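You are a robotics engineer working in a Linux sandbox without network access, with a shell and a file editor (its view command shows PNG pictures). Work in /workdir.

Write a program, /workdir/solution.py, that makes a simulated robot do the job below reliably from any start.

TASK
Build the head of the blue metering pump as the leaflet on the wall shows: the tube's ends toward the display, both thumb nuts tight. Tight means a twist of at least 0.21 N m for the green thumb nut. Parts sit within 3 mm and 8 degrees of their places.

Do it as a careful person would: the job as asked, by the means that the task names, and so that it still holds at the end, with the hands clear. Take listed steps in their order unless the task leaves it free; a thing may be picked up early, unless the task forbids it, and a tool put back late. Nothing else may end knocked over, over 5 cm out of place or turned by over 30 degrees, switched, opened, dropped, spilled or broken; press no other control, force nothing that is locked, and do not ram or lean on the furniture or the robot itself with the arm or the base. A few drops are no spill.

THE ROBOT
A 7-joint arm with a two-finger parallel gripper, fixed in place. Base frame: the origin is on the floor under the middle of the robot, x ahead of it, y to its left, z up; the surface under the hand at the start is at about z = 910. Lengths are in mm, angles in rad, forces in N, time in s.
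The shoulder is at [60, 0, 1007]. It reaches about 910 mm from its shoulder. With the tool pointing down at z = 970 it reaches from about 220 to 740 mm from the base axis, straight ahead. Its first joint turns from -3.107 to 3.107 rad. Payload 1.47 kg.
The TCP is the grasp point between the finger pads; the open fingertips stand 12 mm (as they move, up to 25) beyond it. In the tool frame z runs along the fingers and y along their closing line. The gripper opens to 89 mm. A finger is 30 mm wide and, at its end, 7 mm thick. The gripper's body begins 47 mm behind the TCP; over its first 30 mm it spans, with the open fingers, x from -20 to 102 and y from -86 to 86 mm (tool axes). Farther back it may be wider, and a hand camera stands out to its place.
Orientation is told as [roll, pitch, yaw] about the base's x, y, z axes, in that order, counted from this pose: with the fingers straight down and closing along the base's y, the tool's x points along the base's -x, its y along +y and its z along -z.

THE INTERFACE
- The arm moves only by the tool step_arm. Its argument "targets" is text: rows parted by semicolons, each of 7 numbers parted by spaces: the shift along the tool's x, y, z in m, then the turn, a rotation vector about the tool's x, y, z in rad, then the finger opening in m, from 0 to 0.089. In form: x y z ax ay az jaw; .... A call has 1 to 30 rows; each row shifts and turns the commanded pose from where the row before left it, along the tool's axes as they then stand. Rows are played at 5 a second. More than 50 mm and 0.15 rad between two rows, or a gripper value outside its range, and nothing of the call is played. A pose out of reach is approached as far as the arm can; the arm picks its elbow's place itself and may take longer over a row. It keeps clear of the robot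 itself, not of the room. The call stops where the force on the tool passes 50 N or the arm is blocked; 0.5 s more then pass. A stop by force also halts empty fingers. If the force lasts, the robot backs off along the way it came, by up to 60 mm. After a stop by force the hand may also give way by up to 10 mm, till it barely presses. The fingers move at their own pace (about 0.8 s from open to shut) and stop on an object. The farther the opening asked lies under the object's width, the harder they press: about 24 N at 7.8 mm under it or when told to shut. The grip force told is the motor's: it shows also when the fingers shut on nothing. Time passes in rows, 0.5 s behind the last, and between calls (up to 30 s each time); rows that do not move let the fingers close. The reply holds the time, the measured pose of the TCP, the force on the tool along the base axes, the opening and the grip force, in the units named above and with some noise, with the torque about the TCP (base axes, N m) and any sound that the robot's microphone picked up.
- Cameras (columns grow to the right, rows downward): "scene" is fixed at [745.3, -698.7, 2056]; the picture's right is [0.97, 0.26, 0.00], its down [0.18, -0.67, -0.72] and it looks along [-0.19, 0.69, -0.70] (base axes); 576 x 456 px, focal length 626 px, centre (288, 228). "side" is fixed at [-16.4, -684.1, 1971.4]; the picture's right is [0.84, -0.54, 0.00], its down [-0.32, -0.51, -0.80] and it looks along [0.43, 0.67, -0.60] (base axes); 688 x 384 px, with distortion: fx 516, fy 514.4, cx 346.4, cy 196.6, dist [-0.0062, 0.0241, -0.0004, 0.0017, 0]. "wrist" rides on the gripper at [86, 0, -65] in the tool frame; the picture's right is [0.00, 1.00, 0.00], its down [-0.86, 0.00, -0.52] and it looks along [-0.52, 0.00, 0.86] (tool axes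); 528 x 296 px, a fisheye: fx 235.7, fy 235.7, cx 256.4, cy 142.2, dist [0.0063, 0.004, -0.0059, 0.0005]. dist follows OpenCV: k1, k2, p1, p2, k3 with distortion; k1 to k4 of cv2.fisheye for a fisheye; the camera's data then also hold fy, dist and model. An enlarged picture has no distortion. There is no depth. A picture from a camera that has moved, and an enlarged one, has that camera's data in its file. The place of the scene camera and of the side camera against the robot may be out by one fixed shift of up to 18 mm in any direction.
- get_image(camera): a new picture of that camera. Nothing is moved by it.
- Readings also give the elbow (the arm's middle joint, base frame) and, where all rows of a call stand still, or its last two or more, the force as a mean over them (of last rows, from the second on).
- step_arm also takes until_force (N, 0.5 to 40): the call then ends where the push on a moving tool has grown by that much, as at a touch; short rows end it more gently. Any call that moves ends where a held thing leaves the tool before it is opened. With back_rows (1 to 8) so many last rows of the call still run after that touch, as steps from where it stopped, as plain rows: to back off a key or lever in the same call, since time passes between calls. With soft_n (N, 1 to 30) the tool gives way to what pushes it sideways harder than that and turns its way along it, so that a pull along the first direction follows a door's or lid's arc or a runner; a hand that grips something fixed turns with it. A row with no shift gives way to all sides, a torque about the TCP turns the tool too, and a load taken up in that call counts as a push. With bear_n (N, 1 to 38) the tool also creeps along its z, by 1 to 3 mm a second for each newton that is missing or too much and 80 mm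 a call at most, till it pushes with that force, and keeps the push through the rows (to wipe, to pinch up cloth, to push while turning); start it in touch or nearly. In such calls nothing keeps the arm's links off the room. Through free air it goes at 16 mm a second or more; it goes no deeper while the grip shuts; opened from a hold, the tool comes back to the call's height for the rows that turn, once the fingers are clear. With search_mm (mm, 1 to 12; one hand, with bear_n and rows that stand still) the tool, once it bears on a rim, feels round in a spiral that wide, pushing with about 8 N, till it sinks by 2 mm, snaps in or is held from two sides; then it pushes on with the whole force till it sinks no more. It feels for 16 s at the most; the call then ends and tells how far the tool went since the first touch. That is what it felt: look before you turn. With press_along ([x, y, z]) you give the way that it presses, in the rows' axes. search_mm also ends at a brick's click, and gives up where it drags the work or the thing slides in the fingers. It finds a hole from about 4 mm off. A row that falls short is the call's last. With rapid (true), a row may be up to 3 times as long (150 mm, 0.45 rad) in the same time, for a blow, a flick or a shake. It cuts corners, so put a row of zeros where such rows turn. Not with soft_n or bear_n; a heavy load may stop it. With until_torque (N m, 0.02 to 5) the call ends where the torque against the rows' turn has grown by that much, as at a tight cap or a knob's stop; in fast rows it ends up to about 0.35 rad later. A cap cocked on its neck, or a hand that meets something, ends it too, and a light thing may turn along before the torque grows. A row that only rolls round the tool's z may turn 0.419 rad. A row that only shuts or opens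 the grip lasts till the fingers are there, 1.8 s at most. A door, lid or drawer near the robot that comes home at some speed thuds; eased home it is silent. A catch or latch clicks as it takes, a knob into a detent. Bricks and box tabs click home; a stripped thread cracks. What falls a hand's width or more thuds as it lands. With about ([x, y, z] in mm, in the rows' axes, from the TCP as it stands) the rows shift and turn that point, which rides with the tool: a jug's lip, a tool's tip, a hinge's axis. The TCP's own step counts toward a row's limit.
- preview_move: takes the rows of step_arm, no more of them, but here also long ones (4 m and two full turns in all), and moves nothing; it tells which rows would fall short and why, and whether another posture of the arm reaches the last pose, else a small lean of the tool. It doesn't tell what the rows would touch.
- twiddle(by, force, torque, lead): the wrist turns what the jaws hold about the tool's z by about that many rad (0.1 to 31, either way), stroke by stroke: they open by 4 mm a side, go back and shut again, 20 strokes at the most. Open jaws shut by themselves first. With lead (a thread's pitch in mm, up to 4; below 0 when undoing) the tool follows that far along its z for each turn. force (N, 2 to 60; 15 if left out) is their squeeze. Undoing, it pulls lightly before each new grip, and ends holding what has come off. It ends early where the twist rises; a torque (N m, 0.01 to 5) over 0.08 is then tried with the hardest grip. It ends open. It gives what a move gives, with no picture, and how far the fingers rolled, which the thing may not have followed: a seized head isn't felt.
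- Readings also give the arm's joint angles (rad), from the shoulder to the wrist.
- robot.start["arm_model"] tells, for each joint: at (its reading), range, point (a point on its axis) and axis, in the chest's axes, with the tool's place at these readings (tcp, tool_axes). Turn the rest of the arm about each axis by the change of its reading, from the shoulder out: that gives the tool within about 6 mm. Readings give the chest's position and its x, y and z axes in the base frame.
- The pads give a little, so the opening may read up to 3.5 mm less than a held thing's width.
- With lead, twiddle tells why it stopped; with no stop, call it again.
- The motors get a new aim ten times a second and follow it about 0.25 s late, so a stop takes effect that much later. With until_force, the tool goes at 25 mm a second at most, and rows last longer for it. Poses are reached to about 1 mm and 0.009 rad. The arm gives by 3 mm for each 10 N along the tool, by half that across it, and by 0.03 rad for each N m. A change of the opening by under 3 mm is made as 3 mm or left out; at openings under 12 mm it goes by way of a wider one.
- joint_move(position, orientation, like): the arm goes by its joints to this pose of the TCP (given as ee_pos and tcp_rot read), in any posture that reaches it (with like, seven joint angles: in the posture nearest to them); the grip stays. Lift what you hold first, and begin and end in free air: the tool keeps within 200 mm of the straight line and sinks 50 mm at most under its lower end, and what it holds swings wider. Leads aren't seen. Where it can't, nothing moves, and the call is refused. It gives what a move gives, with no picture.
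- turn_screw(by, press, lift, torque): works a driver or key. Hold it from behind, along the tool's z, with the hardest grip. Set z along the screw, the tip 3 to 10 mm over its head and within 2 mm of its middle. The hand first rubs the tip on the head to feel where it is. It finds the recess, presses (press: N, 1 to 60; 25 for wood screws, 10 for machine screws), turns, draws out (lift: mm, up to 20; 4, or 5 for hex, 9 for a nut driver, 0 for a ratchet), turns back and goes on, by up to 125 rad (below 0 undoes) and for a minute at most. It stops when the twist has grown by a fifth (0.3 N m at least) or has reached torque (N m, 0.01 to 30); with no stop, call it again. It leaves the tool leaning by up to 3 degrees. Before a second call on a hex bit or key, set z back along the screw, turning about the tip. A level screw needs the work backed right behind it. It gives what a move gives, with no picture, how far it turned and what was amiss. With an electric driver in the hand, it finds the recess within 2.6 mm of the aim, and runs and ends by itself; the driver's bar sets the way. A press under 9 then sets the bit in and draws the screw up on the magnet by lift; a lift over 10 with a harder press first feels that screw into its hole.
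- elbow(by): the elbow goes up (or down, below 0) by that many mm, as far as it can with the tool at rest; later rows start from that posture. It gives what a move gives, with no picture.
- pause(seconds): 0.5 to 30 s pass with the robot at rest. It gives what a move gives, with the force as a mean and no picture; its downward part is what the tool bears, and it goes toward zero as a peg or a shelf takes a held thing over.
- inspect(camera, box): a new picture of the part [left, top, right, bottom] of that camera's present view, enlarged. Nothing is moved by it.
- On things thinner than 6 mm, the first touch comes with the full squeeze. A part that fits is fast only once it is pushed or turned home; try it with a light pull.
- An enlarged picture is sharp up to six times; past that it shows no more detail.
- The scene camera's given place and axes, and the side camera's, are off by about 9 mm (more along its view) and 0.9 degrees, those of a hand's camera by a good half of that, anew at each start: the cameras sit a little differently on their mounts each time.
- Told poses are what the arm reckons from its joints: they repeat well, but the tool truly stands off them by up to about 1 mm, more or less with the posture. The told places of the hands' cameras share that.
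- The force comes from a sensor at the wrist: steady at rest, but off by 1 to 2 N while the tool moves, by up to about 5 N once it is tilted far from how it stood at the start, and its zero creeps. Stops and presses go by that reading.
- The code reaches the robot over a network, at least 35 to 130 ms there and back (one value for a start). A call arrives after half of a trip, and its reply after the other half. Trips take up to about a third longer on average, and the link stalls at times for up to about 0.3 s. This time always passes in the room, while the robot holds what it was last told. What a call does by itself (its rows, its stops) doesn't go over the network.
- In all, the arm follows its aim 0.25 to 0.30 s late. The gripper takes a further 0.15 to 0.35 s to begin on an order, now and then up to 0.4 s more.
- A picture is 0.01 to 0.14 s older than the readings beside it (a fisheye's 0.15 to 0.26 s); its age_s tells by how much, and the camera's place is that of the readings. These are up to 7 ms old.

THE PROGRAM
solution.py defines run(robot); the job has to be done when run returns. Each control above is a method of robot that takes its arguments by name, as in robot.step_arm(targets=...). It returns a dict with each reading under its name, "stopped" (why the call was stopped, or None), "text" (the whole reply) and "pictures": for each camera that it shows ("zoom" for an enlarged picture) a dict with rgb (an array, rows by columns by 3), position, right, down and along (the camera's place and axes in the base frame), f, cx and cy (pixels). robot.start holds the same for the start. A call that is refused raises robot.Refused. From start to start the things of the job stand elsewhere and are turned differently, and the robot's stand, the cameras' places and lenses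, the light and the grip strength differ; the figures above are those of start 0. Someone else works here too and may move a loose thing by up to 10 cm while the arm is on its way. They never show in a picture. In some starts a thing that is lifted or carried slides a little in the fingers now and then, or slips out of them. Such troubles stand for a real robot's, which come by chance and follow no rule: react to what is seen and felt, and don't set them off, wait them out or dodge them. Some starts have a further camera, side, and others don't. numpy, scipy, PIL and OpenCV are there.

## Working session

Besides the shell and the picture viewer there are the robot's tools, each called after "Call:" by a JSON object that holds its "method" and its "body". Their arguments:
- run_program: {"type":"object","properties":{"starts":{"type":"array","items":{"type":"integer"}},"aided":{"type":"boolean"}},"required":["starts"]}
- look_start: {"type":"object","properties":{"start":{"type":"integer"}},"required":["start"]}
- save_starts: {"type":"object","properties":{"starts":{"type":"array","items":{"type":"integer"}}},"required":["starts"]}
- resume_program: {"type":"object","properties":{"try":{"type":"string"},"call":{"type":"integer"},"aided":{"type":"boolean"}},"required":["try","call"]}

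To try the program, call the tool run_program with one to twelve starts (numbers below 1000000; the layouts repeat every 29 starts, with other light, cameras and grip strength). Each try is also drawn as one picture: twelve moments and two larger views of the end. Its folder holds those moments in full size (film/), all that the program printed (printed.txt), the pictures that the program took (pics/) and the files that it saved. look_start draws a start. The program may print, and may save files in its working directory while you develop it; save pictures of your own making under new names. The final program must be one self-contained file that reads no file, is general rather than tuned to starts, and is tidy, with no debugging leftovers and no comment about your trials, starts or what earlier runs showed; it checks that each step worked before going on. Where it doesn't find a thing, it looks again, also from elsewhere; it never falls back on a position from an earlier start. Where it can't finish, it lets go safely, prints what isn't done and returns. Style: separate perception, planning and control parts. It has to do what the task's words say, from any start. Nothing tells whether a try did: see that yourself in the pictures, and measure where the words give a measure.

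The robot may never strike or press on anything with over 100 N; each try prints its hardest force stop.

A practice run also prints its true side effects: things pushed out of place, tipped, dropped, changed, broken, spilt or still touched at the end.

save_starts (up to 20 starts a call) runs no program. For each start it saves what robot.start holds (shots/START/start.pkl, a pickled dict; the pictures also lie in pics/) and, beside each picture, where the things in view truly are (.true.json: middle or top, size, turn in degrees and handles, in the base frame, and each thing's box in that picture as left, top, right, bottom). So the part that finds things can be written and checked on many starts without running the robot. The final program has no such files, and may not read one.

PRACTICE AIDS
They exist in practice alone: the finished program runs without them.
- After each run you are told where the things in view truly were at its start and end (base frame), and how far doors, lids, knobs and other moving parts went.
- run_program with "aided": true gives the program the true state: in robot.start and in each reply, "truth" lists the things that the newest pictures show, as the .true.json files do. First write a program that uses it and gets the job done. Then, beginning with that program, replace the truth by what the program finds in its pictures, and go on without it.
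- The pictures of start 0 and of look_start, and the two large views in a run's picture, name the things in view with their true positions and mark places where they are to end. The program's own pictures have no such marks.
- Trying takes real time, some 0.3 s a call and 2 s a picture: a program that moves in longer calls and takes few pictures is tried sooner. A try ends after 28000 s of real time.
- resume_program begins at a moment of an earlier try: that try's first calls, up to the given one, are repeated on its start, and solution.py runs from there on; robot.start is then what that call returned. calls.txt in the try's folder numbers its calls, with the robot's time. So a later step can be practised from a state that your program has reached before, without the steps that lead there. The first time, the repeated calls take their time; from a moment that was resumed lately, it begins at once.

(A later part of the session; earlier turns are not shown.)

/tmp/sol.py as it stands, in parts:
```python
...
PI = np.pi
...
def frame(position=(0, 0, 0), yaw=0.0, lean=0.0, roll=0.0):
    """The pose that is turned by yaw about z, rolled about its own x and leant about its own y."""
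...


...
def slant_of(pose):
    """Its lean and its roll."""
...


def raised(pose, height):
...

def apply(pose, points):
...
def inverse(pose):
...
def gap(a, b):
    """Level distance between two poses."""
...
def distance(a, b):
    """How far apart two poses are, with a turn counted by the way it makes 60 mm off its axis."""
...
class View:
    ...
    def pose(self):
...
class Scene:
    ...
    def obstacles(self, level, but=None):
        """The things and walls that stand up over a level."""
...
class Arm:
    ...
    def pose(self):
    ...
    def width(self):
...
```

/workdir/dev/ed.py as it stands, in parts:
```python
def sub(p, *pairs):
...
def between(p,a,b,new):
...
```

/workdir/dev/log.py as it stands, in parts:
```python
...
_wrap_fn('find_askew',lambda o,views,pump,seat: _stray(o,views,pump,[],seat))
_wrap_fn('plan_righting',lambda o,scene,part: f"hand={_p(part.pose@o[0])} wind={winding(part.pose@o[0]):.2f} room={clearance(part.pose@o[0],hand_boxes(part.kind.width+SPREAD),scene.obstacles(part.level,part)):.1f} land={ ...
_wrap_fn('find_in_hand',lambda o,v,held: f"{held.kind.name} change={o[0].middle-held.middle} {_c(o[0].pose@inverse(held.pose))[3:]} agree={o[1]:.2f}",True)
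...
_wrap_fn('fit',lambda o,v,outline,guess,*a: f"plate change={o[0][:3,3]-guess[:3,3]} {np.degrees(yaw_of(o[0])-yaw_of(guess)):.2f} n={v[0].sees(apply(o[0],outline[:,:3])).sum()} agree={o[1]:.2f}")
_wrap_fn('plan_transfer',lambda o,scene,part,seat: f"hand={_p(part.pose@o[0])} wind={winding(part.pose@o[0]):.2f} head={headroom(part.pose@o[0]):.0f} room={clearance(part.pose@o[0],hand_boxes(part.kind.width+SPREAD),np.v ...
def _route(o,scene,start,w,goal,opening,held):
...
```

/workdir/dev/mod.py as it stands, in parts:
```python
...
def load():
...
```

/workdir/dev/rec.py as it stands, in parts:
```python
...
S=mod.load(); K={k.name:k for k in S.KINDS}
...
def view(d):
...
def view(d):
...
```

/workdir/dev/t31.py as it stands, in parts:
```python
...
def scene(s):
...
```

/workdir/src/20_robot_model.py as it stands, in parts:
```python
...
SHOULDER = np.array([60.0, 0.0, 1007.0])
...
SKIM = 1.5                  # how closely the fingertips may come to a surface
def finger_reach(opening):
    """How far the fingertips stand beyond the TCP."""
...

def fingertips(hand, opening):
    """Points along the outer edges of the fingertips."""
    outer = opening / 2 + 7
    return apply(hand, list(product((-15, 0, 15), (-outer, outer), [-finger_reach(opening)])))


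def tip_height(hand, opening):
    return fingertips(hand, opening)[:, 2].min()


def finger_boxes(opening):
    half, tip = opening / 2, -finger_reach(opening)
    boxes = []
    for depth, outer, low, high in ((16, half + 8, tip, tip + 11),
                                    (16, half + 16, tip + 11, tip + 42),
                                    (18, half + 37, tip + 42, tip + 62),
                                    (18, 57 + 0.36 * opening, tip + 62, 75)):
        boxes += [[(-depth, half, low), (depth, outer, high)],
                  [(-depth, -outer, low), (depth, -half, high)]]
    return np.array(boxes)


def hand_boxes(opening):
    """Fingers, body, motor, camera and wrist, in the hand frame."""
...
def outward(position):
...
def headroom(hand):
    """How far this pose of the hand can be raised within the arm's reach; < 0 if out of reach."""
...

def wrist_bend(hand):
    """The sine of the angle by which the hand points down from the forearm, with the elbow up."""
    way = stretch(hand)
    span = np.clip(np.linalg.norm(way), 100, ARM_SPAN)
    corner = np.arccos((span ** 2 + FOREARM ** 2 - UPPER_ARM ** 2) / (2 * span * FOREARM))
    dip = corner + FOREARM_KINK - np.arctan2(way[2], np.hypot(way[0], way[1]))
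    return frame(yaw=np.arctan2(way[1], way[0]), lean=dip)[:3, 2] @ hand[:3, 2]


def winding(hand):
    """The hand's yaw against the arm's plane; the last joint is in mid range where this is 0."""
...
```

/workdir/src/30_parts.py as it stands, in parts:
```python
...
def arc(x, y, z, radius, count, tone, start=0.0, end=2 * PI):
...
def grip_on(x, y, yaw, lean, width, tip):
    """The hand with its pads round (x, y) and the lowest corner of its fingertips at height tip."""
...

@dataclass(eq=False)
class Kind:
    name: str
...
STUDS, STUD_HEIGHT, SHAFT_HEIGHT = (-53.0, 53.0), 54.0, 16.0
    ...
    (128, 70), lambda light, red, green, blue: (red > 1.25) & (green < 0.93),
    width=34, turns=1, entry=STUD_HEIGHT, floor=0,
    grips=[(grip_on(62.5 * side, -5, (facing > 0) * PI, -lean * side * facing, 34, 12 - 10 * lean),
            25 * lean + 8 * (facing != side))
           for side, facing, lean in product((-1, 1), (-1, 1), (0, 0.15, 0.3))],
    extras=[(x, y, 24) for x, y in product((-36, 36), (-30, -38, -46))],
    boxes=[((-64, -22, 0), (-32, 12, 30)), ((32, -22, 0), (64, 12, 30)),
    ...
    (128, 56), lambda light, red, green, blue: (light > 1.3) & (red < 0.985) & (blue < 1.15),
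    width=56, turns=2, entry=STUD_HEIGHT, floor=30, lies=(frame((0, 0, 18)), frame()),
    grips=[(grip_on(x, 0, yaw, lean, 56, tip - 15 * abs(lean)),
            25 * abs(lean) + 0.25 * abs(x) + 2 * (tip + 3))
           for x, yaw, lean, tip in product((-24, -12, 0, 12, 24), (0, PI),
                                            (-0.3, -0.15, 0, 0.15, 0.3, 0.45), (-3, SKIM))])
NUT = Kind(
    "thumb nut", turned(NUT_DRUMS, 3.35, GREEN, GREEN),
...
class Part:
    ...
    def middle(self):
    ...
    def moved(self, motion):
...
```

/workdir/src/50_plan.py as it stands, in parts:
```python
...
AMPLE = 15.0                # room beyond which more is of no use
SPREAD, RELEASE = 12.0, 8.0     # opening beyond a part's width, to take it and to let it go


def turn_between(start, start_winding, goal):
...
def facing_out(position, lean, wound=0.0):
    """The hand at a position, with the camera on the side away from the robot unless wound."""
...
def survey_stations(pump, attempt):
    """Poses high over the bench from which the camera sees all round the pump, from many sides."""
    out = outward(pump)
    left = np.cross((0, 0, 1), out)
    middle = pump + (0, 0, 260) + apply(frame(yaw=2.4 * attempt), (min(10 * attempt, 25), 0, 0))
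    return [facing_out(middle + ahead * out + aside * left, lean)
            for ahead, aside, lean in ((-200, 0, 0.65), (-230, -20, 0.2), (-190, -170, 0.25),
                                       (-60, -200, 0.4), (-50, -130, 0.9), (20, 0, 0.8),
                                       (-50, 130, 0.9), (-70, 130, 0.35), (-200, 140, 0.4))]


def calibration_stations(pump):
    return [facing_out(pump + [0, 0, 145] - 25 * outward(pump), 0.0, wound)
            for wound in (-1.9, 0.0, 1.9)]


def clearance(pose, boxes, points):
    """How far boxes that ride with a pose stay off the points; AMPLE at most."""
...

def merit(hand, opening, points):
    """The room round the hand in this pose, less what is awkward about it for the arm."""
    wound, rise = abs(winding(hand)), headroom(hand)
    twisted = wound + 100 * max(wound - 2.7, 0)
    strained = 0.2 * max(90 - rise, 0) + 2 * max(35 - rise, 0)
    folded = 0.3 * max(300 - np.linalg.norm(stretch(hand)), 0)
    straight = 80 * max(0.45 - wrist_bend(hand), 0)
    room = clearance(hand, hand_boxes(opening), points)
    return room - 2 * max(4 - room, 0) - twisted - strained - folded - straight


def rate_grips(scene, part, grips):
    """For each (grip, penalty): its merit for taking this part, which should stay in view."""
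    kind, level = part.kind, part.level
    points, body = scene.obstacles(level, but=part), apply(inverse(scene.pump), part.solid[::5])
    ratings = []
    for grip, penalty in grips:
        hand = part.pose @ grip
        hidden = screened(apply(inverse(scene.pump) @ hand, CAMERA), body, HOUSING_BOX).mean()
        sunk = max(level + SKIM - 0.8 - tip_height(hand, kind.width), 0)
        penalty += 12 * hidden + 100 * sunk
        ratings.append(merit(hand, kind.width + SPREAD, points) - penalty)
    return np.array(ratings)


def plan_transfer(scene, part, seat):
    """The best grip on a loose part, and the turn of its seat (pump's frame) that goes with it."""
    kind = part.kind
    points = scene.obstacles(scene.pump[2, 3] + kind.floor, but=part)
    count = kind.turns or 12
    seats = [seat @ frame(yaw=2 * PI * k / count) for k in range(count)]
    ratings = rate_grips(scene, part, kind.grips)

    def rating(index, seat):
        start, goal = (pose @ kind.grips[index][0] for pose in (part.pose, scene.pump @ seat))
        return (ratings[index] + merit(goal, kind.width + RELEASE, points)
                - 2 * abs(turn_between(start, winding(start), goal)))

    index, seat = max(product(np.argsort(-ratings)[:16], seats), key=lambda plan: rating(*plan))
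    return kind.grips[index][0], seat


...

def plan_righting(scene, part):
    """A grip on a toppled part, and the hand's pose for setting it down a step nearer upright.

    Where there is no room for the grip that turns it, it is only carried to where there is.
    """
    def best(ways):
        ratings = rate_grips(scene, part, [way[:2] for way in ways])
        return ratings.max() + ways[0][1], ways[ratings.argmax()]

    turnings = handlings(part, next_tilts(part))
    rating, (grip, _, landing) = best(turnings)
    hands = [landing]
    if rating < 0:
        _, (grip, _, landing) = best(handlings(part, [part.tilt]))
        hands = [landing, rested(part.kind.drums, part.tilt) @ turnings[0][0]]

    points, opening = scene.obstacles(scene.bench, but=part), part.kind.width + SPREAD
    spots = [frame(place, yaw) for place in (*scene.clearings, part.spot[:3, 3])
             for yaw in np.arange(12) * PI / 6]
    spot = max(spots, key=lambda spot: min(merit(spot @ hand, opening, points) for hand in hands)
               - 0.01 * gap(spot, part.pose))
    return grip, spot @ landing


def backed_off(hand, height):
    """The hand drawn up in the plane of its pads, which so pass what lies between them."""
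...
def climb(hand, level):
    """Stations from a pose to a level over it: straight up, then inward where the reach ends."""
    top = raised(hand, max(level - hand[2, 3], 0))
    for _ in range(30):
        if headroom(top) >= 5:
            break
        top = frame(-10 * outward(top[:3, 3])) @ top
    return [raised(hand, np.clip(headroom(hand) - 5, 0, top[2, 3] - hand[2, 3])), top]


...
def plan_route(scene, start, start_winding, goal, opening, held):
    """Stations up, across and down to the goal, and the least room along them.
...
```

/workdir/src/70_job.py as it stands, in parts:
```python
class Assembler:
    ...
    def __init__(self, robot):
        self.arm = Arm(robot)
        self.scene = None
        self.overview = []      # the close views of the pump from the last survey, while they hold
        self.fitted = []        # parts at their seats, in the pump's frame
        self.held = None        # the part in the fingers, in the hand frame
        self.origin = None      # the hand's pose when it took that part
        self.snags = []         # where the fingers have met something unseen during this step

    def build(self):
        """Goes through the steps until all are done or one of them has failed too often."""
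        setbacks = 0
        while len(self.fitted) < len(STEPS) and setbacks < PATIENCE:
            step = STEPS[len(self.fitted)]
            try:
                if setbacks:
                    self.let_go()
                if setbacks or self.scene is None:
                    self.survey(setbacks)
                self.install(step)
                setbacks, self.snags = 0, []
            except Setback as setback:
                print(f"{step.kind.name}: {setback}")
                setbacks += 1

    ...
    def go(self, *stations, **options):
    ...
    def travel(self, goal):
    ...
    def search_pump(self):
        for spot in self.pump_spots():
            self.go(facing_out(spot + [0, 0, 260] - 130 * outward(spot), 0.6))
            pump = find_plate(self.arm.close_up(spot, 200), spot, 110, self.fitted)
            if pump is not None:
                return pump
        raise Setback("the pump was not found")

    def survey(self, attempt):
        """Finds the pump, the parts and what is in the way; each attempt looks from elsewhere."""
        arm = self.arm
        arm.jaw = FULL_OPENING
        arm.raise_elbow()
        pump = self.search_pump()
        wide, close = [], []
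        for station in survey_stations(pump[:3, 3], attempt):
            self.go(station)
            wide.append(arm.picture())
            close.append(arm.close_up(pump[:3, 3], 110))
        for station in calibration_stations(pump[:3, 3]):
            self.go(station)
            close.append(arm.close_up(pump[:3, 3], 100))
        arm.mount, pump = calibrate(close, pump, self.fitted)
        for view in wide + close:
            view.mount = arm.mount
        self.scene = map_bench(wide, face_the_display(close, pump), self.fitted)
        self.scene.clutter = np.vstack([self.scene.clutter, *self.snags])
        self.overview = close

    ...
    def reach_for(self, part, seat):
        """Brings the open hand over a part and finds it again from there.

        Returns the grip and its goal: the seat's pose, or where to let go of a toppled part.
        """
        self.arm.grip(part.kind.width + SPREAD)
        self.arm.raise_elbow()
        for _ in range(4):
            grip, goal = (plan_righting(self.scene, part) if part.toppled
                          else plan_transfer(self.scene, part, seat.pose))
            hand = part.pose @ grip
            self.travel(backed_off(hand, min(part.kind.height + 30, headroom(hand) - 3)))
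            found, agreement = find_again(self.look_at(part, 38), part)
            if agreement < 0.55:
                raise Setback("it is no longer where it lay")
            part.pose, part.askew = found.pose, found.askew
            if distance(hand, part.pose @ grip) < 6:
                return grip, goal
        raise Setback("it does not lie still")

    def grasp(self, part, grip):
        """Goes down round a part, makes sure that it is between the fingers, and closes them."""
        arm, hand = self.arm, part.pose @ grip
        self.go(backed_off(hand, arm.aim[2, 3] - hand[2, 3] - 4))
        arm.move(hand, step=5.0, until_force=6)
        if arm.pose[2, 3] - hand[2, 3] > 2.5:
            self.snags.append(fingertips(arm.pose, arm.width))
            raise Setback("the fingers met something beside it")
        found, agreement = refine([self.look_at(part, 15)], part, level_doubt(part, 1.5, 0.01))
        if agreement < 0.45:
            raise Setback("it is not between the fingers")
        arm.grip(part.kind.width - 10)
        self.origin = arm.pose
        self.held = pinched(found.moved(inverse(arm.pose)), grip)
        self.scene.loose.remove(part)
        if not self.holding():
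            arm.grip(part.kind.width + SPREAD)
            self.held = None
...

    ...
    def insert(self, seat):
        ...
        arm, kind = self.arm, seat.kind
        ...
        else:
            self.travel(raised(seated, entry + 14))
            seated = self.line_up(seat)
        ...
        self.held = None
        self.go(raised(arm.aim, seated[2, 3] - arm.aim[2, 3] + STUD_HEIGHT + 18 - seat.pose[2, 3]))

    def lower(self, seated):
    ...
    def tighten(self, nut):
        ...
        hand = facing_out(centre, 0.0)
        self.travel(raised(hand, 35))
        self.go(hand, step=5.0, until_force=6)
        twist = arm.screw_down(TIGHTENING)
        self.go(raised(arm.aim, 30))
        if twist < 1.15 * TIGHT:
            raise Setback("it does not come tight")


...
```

View /workdir/runs/042_start15/film.png

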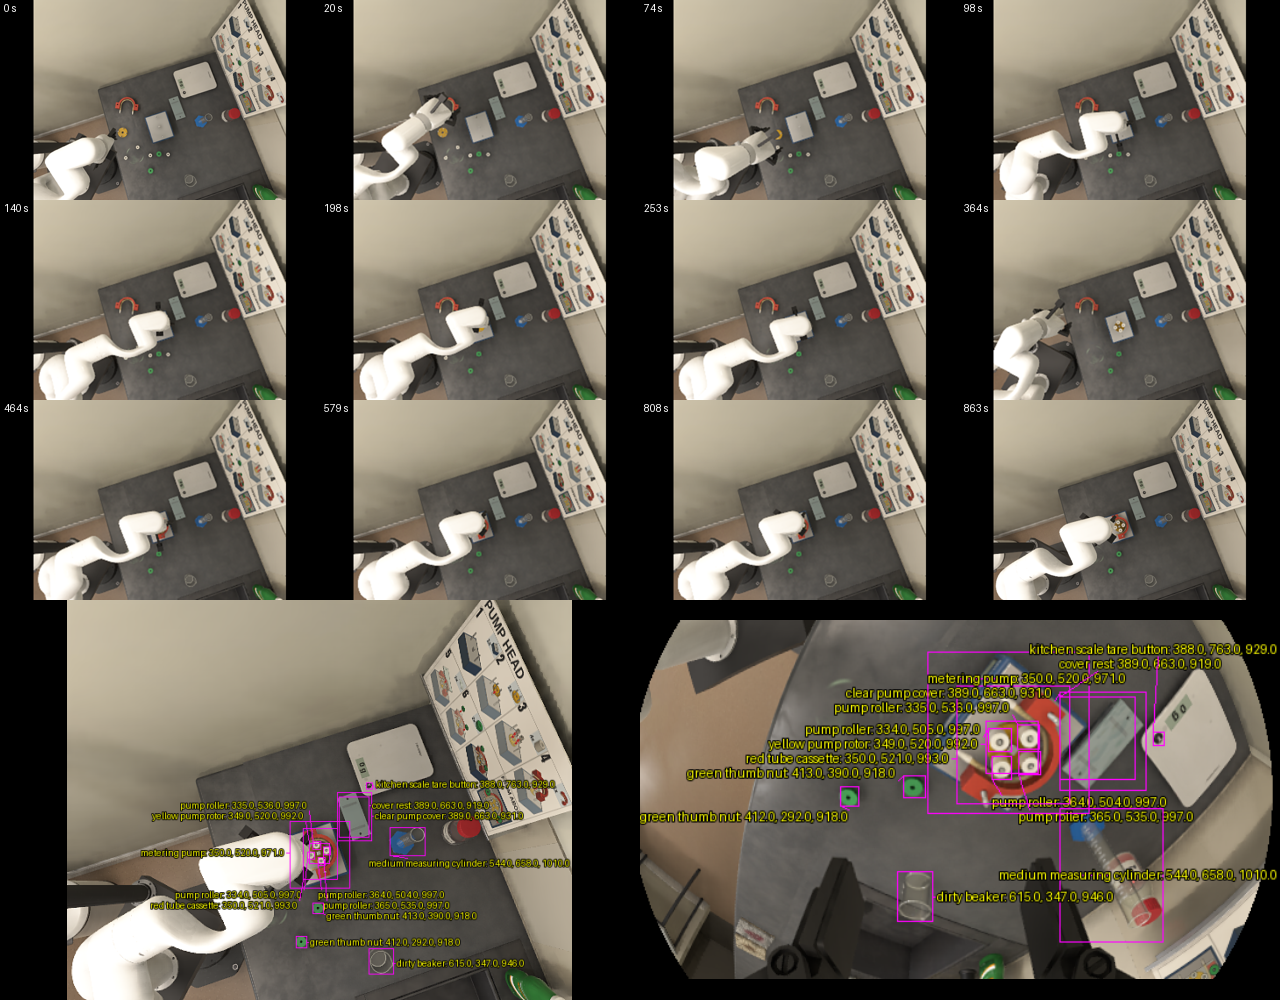

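```bash
cd /workdir/dev && cat > /tmp/p1.py <<'EOF'
from ed import *
between('20_robot_model.py','def fingertips','def finger_boxes','''def tip_height(hand, opening):
    """Height of the fingertips' lowest corner."""
    outer = opening / 2 + 7
    corners = list(product((-15, 15), (-outer, outer), [-finger_reach(opening)]))
    return apply(hand, corners)[:, 2].min()


''')
sub('20_robot_model.py',("def wrist_bend(hand):",'''def within_reach(hand):
    """The pose, drawn toward the robot if it lies beyond the arm's reach."""
    for _ in range(60):
        if headroom(hand) >= 5:
            break
        hand = frame(-5 * outward(hand[:3, 3])) @ hand
    return hand


def wrist_bend(hand):'''))
sub('30_parts.py',
("""@dataclass(eq=False)
class Kind:""",'''def cassette_grips():
    """Grips across either end block; one that leans inward keeps back from the arc."""
    return [(grip_on((62.5 + max(-20 * lean, 0)) * side, -5, (facing > 0) * PI,
                     -lean * side * facing, 34, 12 - 10 * abs(lean)),
             25 * abs(lean) + 8 * (facing != side) + 5 * (lean < 0))
            for side, facing, lean in product((-1, 1), (-1, 1), (-0.3, -0.15, 0, 0.15, 0.3, 0.45))]


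def cover_grips():
    """Grips across its width. It is so thin that the hand may also roll, to reach farther."""
    depths = [(-3, 0), (SKIM, 0), (-5.5, -0.2), (-5.5, 0.2)]
    return [(frame((0, 0, 3), roll=roll) @ grip_on(x, 0, yaw, lean, 56, tip - 3 - 15 * abs(lean)),
             25 * abs(lean) + 0.25 * abs(x) + 2 * abs(tip + 3) + 50 * abs(roll))
            for x, yaw, lean, (tip, roll) in product(range(-48, 49, 12), (0, PI),
                                                     np.linspace(-0.3, 0.6, 7), depths)]


@dataclass(eq=False)
class Kind:'''),
("""    width=34, turns=1, entry=STUD_HEIGHT, floor=0,
    grips=[(grip_on(62.5 * side, -5, (facing > 0) * PI, -lean * side * facing, 34, 12 - 10 * lean),
            25 * lean + 8 * (facing != side))
           for side, facing, lean in product((-1, 1), (-1, 1), (0, 0.15, 0.3))],
""","""    width=34, grips=cassette_grips(), turns=1, entry=STUD_HEIGHT, floor=0,
"""),
("""    width=56, turns=2, entry=STUD_HEIGHT, floor=30, lies=(frame((0, 0, 18)), frame()),
    grips=[(grip_on(x, 0, yaw, lean, 56, tip - 15 * abs(lean)),
            25 * abs(lean) + 0.25 * abs(x) + 2 * (tip + 3))
           for x, yaw, lean, tip in product((-24, -12, 0, 12, 24), (0, PI),
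                                            (-0.3, -0.15, 0, 0.15, 0.3, 0.45), (-3, SKIM))])
""","""    width=56, grips=cover_grips(), turns=2, entry=STUD_HEIGHT, floor=30,
    lies=(frame((0, 0, 18)), frame()))
"""))
sub('50_plan.py',
("SPREAD, RELEASE = 12.0, 8.0     # opening beyond a part's width, to take it and to let it go\n",
 "SPREAD, RELEASE = 12.0, 8.0     # opening beyond a part's width, to take it and to let it go\nHOVER = 14.0                # how high a part is brought over its shaft, pin or studs\n"),
("    return [facing_out(middle + ahead * out + aside * left, lean)\n","    return [within_reach(facing_out(middle + ahead * out + aside * left, lean))\n"),
("    return [facing_out(pump + [0, 0, 145] - 25 * outward(pump), 0.0, wound)\n","    return [within_reach(facing_out(pump + [0, 0, 145] - 25 * outward(pump), 0.0, wound))\n"),
('''def merit(hand, opening, points):
    """The room round the hand in this pose, less what is awkward about it for the arm."""
    wound, rise = abs(winding(hand)), headroom(hand)
''','''def merit(hand, opening, points, lift=35.0):
    """The room round the hand in this pose, less what is awkward about it and lifting from it."""
    wound, spare = abs(winding(hand)), headroom(hand) - lift
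'''),
("0.2 * max(90 - rise, 0) + 2 * max(35 - rise, 0)","0.2 * max(55 - spare, 0) + 2 * max(-spare, 0)"),
('''def rate_grips(scene, part, grips):
    """For each (grip, penalty): its merit for taking this part, which should stay in view."""
''','''def rate_grips(scene, part, grips, tried):
    """For each (grip, penalty): its merit for taking this part, which should stay in view.

    Grips that are like the poses already tried in vain count for less.
    """
'''),
("        penalty += 12 * hidden + 100 * sunk\n","""        repeated = sum(max(1 - distance(hand, pose) / 60, 0) for pose in tried)
        penalty += 12 * hidden + 100 * sunk + 20 * repeated
"""),
("def plan_transfer(scene, part, seat):","def plan_transfer(scene, part, seat, tried):"),
("    ratings = rate_grips(scene, part, kind.grips)\n","    ratings, lift = rate_grips(scene, part, kind.grips, tried), kind.entry + HOVER - seat[2, 3]\n"),
("merit(goal, kind.width + RELEASE, points)","merit(goal, kind.width + RELEASE, points, lift)"),
("np.argsort(-ratings)[:16]","np.argsort(-ratings)[:400 // count]"),
("def plan_righting(scene, part):","def plan_righting(scene, part, tried):"),
("[way[:2] for way in ways])","[way[:2] for way in ways], tried)"),
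("""    top = raised(hand, max(level - hand[2, 3], 0))
    for _ in range(30):
        if headroom(top) >= 5:
            break
        top = frame(-10 * outward(top[:3, 3])) @ top
""","""    top = within_reach(raised(hand, max(level - hand[2, 3], 0)))
"""))
sub('70_job.py',
("        self.snags = []         # where the fingers have met something unseen during this step\n","        self.tried = []         # the hand's poses for the grips tried during this step\n"),
("setbacks, self.snags = 0, []","setbacks, self.tried = 0, []"),
("        self.scene.clutter = np.vstack([self.scene.clutter, *self.snags])\n",""),
("            self.go(facing_out(spot + [0, 0, 260] - 130 * outward(spot), 0.6))\n","            self.go(within_reach(facing_out(spot + [0, 0, 260] - 130 * outward(spot), 0.6)))\n"),
("""        for _ in range(4):
            grip, goal = (plan_righting(self.scene, part) if part.toppled
                          else plan_transfer(self.scene, part, seat.pose))
            hand = part.pose @ grip
""","""        tried = self.tried
        for _ in range(4):
            grip, goal = (plan_righting(self.scene, part, tried) if part.toppled
                          else plan_transfer(self.scene, part, seat.pose, tried))
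            hand = part.pose @ grip
            self.tried = [*tried, hand]
"""),
("            self.snags.append(fingertips(arm.pose, arm.width))\n",""),
("raised(seated, entry + 14)","raised(seated, entry + HOVER)"),
("        self.go(raised(arm.aim, seated[2, 3] - arm.aim[2, 3] + STUD_HEIGHT + 18 - seat.pose[2, 3]))\n",
 "        self.go(*climb(arm.aim, seated[2, 3] - seat.pose[2, 3] + STUD_HEIGHT + 18))\n"),
("        self.travel(raised(hand, 35))\n","        self.travel(within_reach(raised(hand, 35)))\n"),
("        self.go(raised(arm.aim, 30))\n","        self.go(within_reach(raised(arm.aim, 30)))\n"))
EOF
PYTHONPATH=. python3 /tmp/p1.py
sed -i 's/lambda o,scene,part: f"hand/lambda o,scene,part,tried: f"hand/; s/lambda o,scene,part,seat: f"hand={_p(part.pose@o\[0\])}/lambda o,scene,part,seat,tried: f"hand={_p(part.pose@o[0])} roll={slant_of(part.pose@o[0])[1]:.2f}/' log.py
cat > mc.py <<'EOF'
"""python3 mc.py kinds layout:stand ...  offline planning of whole jobs"""
from rec import *
L=pickle.load(open('/tmp/layouts.pkl','rb'))
def build(k,pump):
    p0,loose,cl,w=L[k]; M=pump@S.inverse(p0); w=w.astype(float); w=w[S.apply(S.inverse(p0),w)[:,0]>-240]
    parts=[S.Part(K[n],M@T,pump[2,3]-68) for _,n,T in loose]
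    return S.Scene(pump,[],parts,[],S.apply(M,cl.astype(float)),S.apply(M,w))
def job(sc,only=None,verbose=False):
    aim=S.calibration_stations(sc.pump[:3,3])[-1]; out=[]
    for step in S.STEPS:
        kind=step.kind; seat=step.moved(sc.fitted[0].pose) if kind is S.ROLLER else step
        part=min([p for p in sc.loose if p.kind is kind],key=lambda p:S.gap(p.pose,sc.pump))
        if only and kind.name[:3] not in only:
            sc.loose.remove(part); sc.fitted.append(seat); aim=S.facing_out(sc.pump[:3,3]+(0,0,105)-20*S.outward(sc.pump[:3,3]),0); continue
        grip,goal=S.plan_transfer(sc,part,seat.pose,[]); hand=part.pose@grip
        room=S.clearance(hand,S.hand_boxes(kind.width+12),sc.obstacles(part.level,part))
        hover=S.backed_off(hand,min(kind.height+30,S.headroom(hand)-3))
        _,r1=S.plan_route(sc,aim,S.winding(aim),hover,kind.width+12,None)
        sc.loose.remove(part); held=S.Part(kind,S.inverse(grip)); seated=sc.pump@goal@grip
        top=S.raised(seated,kind.entry-goal[2,3]+14)
        route,r2=S.plan_route(sc,hand,S.winding(hand),top,kind.width,held)
        r3=S.clearance(seated,S.hand_boxes(kind.width+8),sc.obstacles(sc.pump[2,3]+kind.floor))
        aim=S.climb(seated,seated[2,3]-goal[2,3]+72)[-1]; sc.fitted.append(S.Part(kind,goal))
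        bad=room<1 or r1<1 or r2<1 or r3<0 or S.headroom(hand)<15 or S.headroom(top)<-3
        l,ro=S.slant_of(hand)
        if bad or verbose or abs(ro)>0.01: out.append(f"{'BAD ' if bad else ''}{kind.name[:3]} r{np.linalg.norm(part.middle[:2]-S.SHOULDER[:2]):.0f} x{grip[0,3]:.0f} l{l:.2f} ro{ro:.1f} w{S.winding(hand):.1f} room{room:.0f} head{S.headroom(hand):.0f} to{r1:.0f} carry{r2:.0f} seat{r3:.0f} top{S.headroom(top):.0f}")
    return out
if __name__=='__main__':
    only=sys.argv[1].split(',') if sys.argv[1]!='all' else None
    for a in sys.argv[2:]:
        k,s=map(int,a.split(':')); t=time.time()
        print(a,' | '.join(job(build(k,L[s][0]),only,k==s)),f'{time.time()-t:.0f}s',flush=True)
EOF
(timeout 550 python3 mc.py cas,cov $(for k in 15 18 17 2 1 16 3 5 7 0; do echo $k:$k; done) > /tmp/a.txt &  timeout 550 python3 mc.py cas,cov $(for k in 4 6 8 9 10 11 12 13 14; do echo $k:$k; done) > /tmp/b.txt; wait); cat /tmp/a.txt /tmp/b.txt
```

```text
15:15 cas r552 x62 l-0.00 ro0.0 w-1.0 room13 head212 to15 carry14 seat13 top80 | cov r740 x-41 l0.30 ro0.2 w1.2 room3 head53 to15 carry14 seat15 top177 4s
18:18 cas r642 x-62 l0.15 ro0.0 w-1.3 room5 head104 to5 carry5 seat13 top2 | cov r764 x19 l0.30 ro0.2 w1.0 room15 head80 to15 carry14 seat15 top135 3s
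17:17 cas r591 x-62 l0.00 ro-0.0 w-0.1 room15 head269 to15 carry14 seat13 top33 | cov r757 x22 l0.45 ro0.0 w0.5 room15 head150 to15 carry14 seat15 top178 4s
2:2 cas r672 x62 l0.00 ro-0.0 w2.1 room15 head120 to15 carry14 seat13 top106 | cov r763 x10 l0.45 ro0.0 w0.5 room15 head119 to15 carry14 seat15 top176 5s
1:1 cas r380 x62 l-0.00 ro0.0 w-0.3 room15 head408 to15 carry14 seat13 top142 | cov r698 x15 l0.15 ro0.0 w0.8 room15 head88 to15 carry12 seat15 top159 4s
16:16 cas r379 x62 l0.00 ro0.0 w1.4 room15 head375 to15 carry14 seat13 top142 | cov r694 x7 l-0.30 ro-0.0 w-2.2 room15 head120 to15 carry14 seat15 top172 4s
3:3 cas r619 x62 l-0.00 ro0.0 w-1.3 room15 head139 to15 carry14 seat13 top163 | cov r701 x-7 l0.30 ro0.0 w0.8 room15 head135 to15 carry14 seat15 top205 4s
5:5 cas r621 x-62 l0.00 ro0.0 w-0.3 room15 head236 to15 carry14 seat13 top100 | cov r707 x-7 l0.30 ro0.0 w0.8 room15 head119 to15 carry14 seat15 top206 4s
7:7 cas r621 x62 l-0.00 ro-0.0 w-2.5 room13 head226 to15 carry14 seat13 top163 | cov r699 x7 l0.30 ro0.0 w1.1 room15 head83 to15 carry14 seat15 top205 4s
0:0 cas r632 x-62 l0.00 ro0.0 w-2.6 room15 head210 to15 carry14 seat13 top131 | cov r650 x24 l0.00 ro0.0 w1.0 room13 head75 to15 carry14 seat15 top163 4s
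4:4 cas r558 x-62 l-0.00 ro0.0 w-2.3 room15 head282 to15 carry14 seat13 top169 | cov r655 x0 l0.00 ro0.0 w1.1 room15 head92 to15 carry14 seat15 top210 4s
6:6 cas r585 x62 l-0.00 ro-0.0 w-2.7 room15 head272 to15 carry14 seat13 top191 | cov r638 x12 l0.00 ro0.0 w1.1 room10 head114 to15 carry14 seat15 top187 4s
8:8 cas r594 x-62 l-0.00 ro-0.0 w2.4 room1 head255 to1 carry5 seat13 top154 | cov r657 x0 l0.00 ro0.0 w0.7 room15 head87 to15 carry14 seat15 top190 4s
9:9 cas r508 x-62 l0.00 ro-0.0 w-0.1 room15 head223 to15 carry14 seat13 top173 | cov r634 x0 l0.00 ro-0.0 w-2.2 room15 head130 to15 carry14 seat15 top202 4s
10:10 cas r475 x62 l-0.00 ro-0.0 w-0.4 room15 head268 to15 carry14 seat13 top224 | cov r600 x0 l-0.00 ro-0.0 w-2.3 room15 head185 to15 carry14 seat15 top225 4s
11:11 cas r561 x62 l-0.00 ro0.0 w-2.5 room15 head165 to15 carry14 seat13 top179 | cov r702 x-7 l0.30 ro0.0 w0.8 room15 head121 to15 carry14 seat15 top218 6s
12:12 cas r566 x-62 l0.00 ro0.0 w-2.4 room15 head276 to15 carry14 seat13 top172 | cov r632 x0 l-0.00 ro0.0 w1.2 room15 head134 to15 carry14 seat15 top202 4s
13:13 cas r519 x62 l-0.00 ro0.0 w-1.0 room15 head250 to15 carry14 seat13 top213 | cov r659 x0 l-0.00 ro-0.0 w-2.1 room15 head82 to15 carry14 seat15 top209 4s
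14:14 cas r306 x62 l0.00 ro-0.0 w0.8 room15 head395 to15 carry14 seat13 top198 | cov r625 x0 l0.00 ro-0.0 w-1.9 room15 head147 to15 carry14 seat15 top203 4s
```

```bash
cd /workdir/dev && (timeout 570 python3 mc.py cas,cov $(for s in 15 17 1 ; do for k in $(seq 0 18); do echo $k:$s; done; done) > /tmp/a.txt &  timeout 570 python3 mc.py cas,cov $(for s in 18 3 10; do for k in $(seq 0 18); do echo $k:$s; done; done) > /tmp/b.txt; wait); cat /tmp/a.txt /tmp/b.txt | awk 'NF>2' | cut -c1-200; cat /tmp/a.txt /tmp/b.txt | wc -l
```

```text
0:15 BAD cov r735 x41 l0.30 ro0.2 w1.1 room-0 head70 to15 carry14 seat15 top177 4s
4:15 cov r764 x43 l0.30 ro0.2 w1.3 room9 head31 to15 carry14 seat15 top190 4s
5:15 cov r748 x-7 l0.30 ro0.2 w1.0 room15 head104 to15 carry14 seat15 top186 4s
6:15 cov r744 x29 l0.30 ro0.2 w1.1 room2 head56 to15 carry15 seat15 top180 4s
7:15 cov r739 x7 l0.30 ro0.2 w1.3 room15 head75 to15 carry14 seat15 top186 4s
12:15 cov r756 x7 l0.30 ro0.2 w1.2 room15 head47 to15 carry14 seat15 top186 4s
13:15 cov r763 x19 l0.30 ro0.2 w1.2 room15 head41 to15 carry13 seat15 top188 4s
14:15 cov r749 x7 l0.30 ro0.2 w1.3 room15 head60 to15 carry14 seat15 top186 4s
15:15 cas r552 x62 l-0.00 ro0.0 w-1.0 room13 head212 to15 carry14 seat13 top80 | cov r740 x-41 l0.30 ro0.2 w1.2 room3 head53 to15 carry14 seat15 top177 3s
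4:17 cov r773 x31 l0.30 ro0.2 w1.2 room15 head36 to15 carry14 seat15 top217 4s
7:17 cov r747 x7 l0.30 ro0.2 w1.2 room15 head81 to15 carry14 seat15 top210 4s
12:17 cov r766 x7 l0.30 ro0.2 w1.1 room15 head43 to15 carry14 seat15 top210 4s
13:17 cov r776 x31 l0.30 ro0.2 w1.1 room15 head47 to15 carry14 seat15 top217 5s
14:17 cov r761 x7 l0.30 ro0.2 w1.1 room15 head49 to15 carry14 seat15 top210 4s
15:17 cov r732 x-41 l0.30 ro0.2 w1.1 room3 head81 to15 carry14 seat15 top192 3s
17:17 cas r591 x-62 l0.00 ro-0.0 w-0.1 room15 head269 to15 carry14 seat13 top33 | cov r757 x22 l0.45 ro0.0 w0.5 room15 head150 to15 carry14 seat15 top178 3s
1:1 cas r380 x62 l-0.00 ro0.0 w-0.3 room15 head408 to15 carry14 seat13 top142 | cov r698 x15 l0.15 ro0.0 w0.8 room15 head88 to15 carry12 seat15 top159 3s
4:1 cov r697 x0 l0.00 ro0.2 w1.3 room15 head127 to15 carry14 seat15 top213 4s
0:18 BAD cov r769 x-55 l0.30 ro0.2 w1.3 room-14 head22 to-9 carry-14 seat15 top134 4s
3:18 cov r762 x-7 l0.30 ro0.2 w1.1 room15 head61 to10 carry14 seat15 top134 4s
4:18 BAD cov r789 x-24 l0.60 ro0.0 w1.3 room15 head-130 to-21 carry-16 seat15 top85 7s
5:18 cov r774 x-31 l0.30 ro0.2 w1.1 room15 head48 to15 carry14 seat15 top135 4s
6:18 BAD cov r777 x-55 l0.30 ro0.2 w1.3 room-13 head-5 to-14 carry-16 seat15 top134 4s
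7:18 BAD cov r766 x7 l0.30 ro0.2 w1.4 room15 head-49 to-32 carry2 seat15 top134 4s
8:18 BAD cas r689 x-62 l0.15 ro0.0 w2.7 room1 head62 to1 carry3 seat13 top2 | cov r781 x-43 l0.30 ro0.2 w0.9 room15 head90 to15 carry14 seat15 top135 3s
9:18 cov r779 x-43 l0.30 ro0.2 w1.1 room15 head51 to14 carry14 seat15 top135 3s
10:18 cov r754 x7 l0.30 ro0.2 w1.1 room15 head71 to15 carry14 seat15 top134 3s
11:18 cov r791 x-55 l0.30 ro0.2 w1.1 room15 head23 to15 carry14 seat15 top134 5s
12:18 BAD cas r700 x-62 l-0.00 ro0.0 w-2.3 room15 head75 to15 carry-9 seat13 top-20 | BAD cov r781 x55 l0.30 ro0.2 w1.4 room-0 head-60 to-26 carry-20 seat15 top134 3s
13:18 BAD cov r786 x55 l0.30 ro0.2 w1.4 room15 head-70 to-26 carry-3 seat15 top134 4s
14:18 BAD cov r772 x43 l0.30 ro0.2 w1.4 room15 head-43 to-33 carry4 seat15 top135 4s
15:18 BAD cov r775 x55 l0.30 ro0.2 w1.4 room-12 head-45 to-14 carry-16 seat15 top134 3s
16:18 cov r784 x55 l0.30 ro0.2 w1.1 room15 head63 to10 carry14 seat15 top134 3s
18:18 cas r642 x-62 l0.15 ro0.0 w-1.3 room5 head104 to5 carry5 seat13 top2 | cov r764 x19 l0.30 ro0.2 w1.0 room15 head80 to15 carry14 seat15 top135 3s
3:3 cas r619 x62 l-0.00 ro0.0 w-1.3 room15 head139 to15 carry14 seat13 top163 | cov r701 x-7 l0.30 ro0.0 w0.8 room15 head135 to15 carry14 seat15 top205 4s
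4:3 cov r726 x3 l0.15 ro0.2 w1.1 room15 head101 to15 carry13 seat15 top234 4s
10:10 cas r475 x62 l-0.00 ro-0.0 w-0.4 room15 head268 to15 carry14 seat13 top224 | cov r600 x0 l-0.00 ro-0.0 w-2.3 room15 head185 to15 carry14 seat15 top225 4s
114
```

```bash
cd /workdir; ls; ls src dev; wc -l src/*.py
```

```text
dev
pics
runs
shots
solution.py
src
start0
dev:
e1.py
e2.py
e3.py
e4.py
e5.py
e6.py
e7.py
e8.py
e9.py
ed.py
geo1.py
geo2.py
geo3.py
geo4.py
geo5.py
jl.py
jt.py
lib.py
log.py
m.png
m0.npy
m1.png
m10.npy
m2.png
m7.npy
mc.py
mod.py
montage.py
one.py
pic.py
rec.py
res.py
s1.py
t1.py
t10.py
t11.py
t12.py
t13.py
t14.py
t15.py
t16.py
t17.py
t18.py
t19.py
t2.py
t20.py
t21.py
t22.py
t23.py
t24.py
t25.py
t26.py
t27.py
t28.py
t29.py
t3.py
t30.py
t31.py
t4.py
t5.py
t6.py
t7.py
t8.py
t9.py
tile.py
truth.py
vis.py

src:
00_head.py
10_geometry.py
20_robot_model.py
30_parts.py
40_view.py
42_outline.py
44_pump.py
46_bench.py
50_plan.py
60_arm.py
70_job.py
   23 src/00_head.py
   88 src/10_geometry.py
   93 src/20_robot_model.py
  251 src/30_parts.py
   98 src/40_view.py
  145 src/42_outline.py
   83 src/44_pump.py
  211 src/46_bench.py
  246 src/50_plan.py
  120 src/60_arm.py
  272 src/70_job.py
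 1630 total
```

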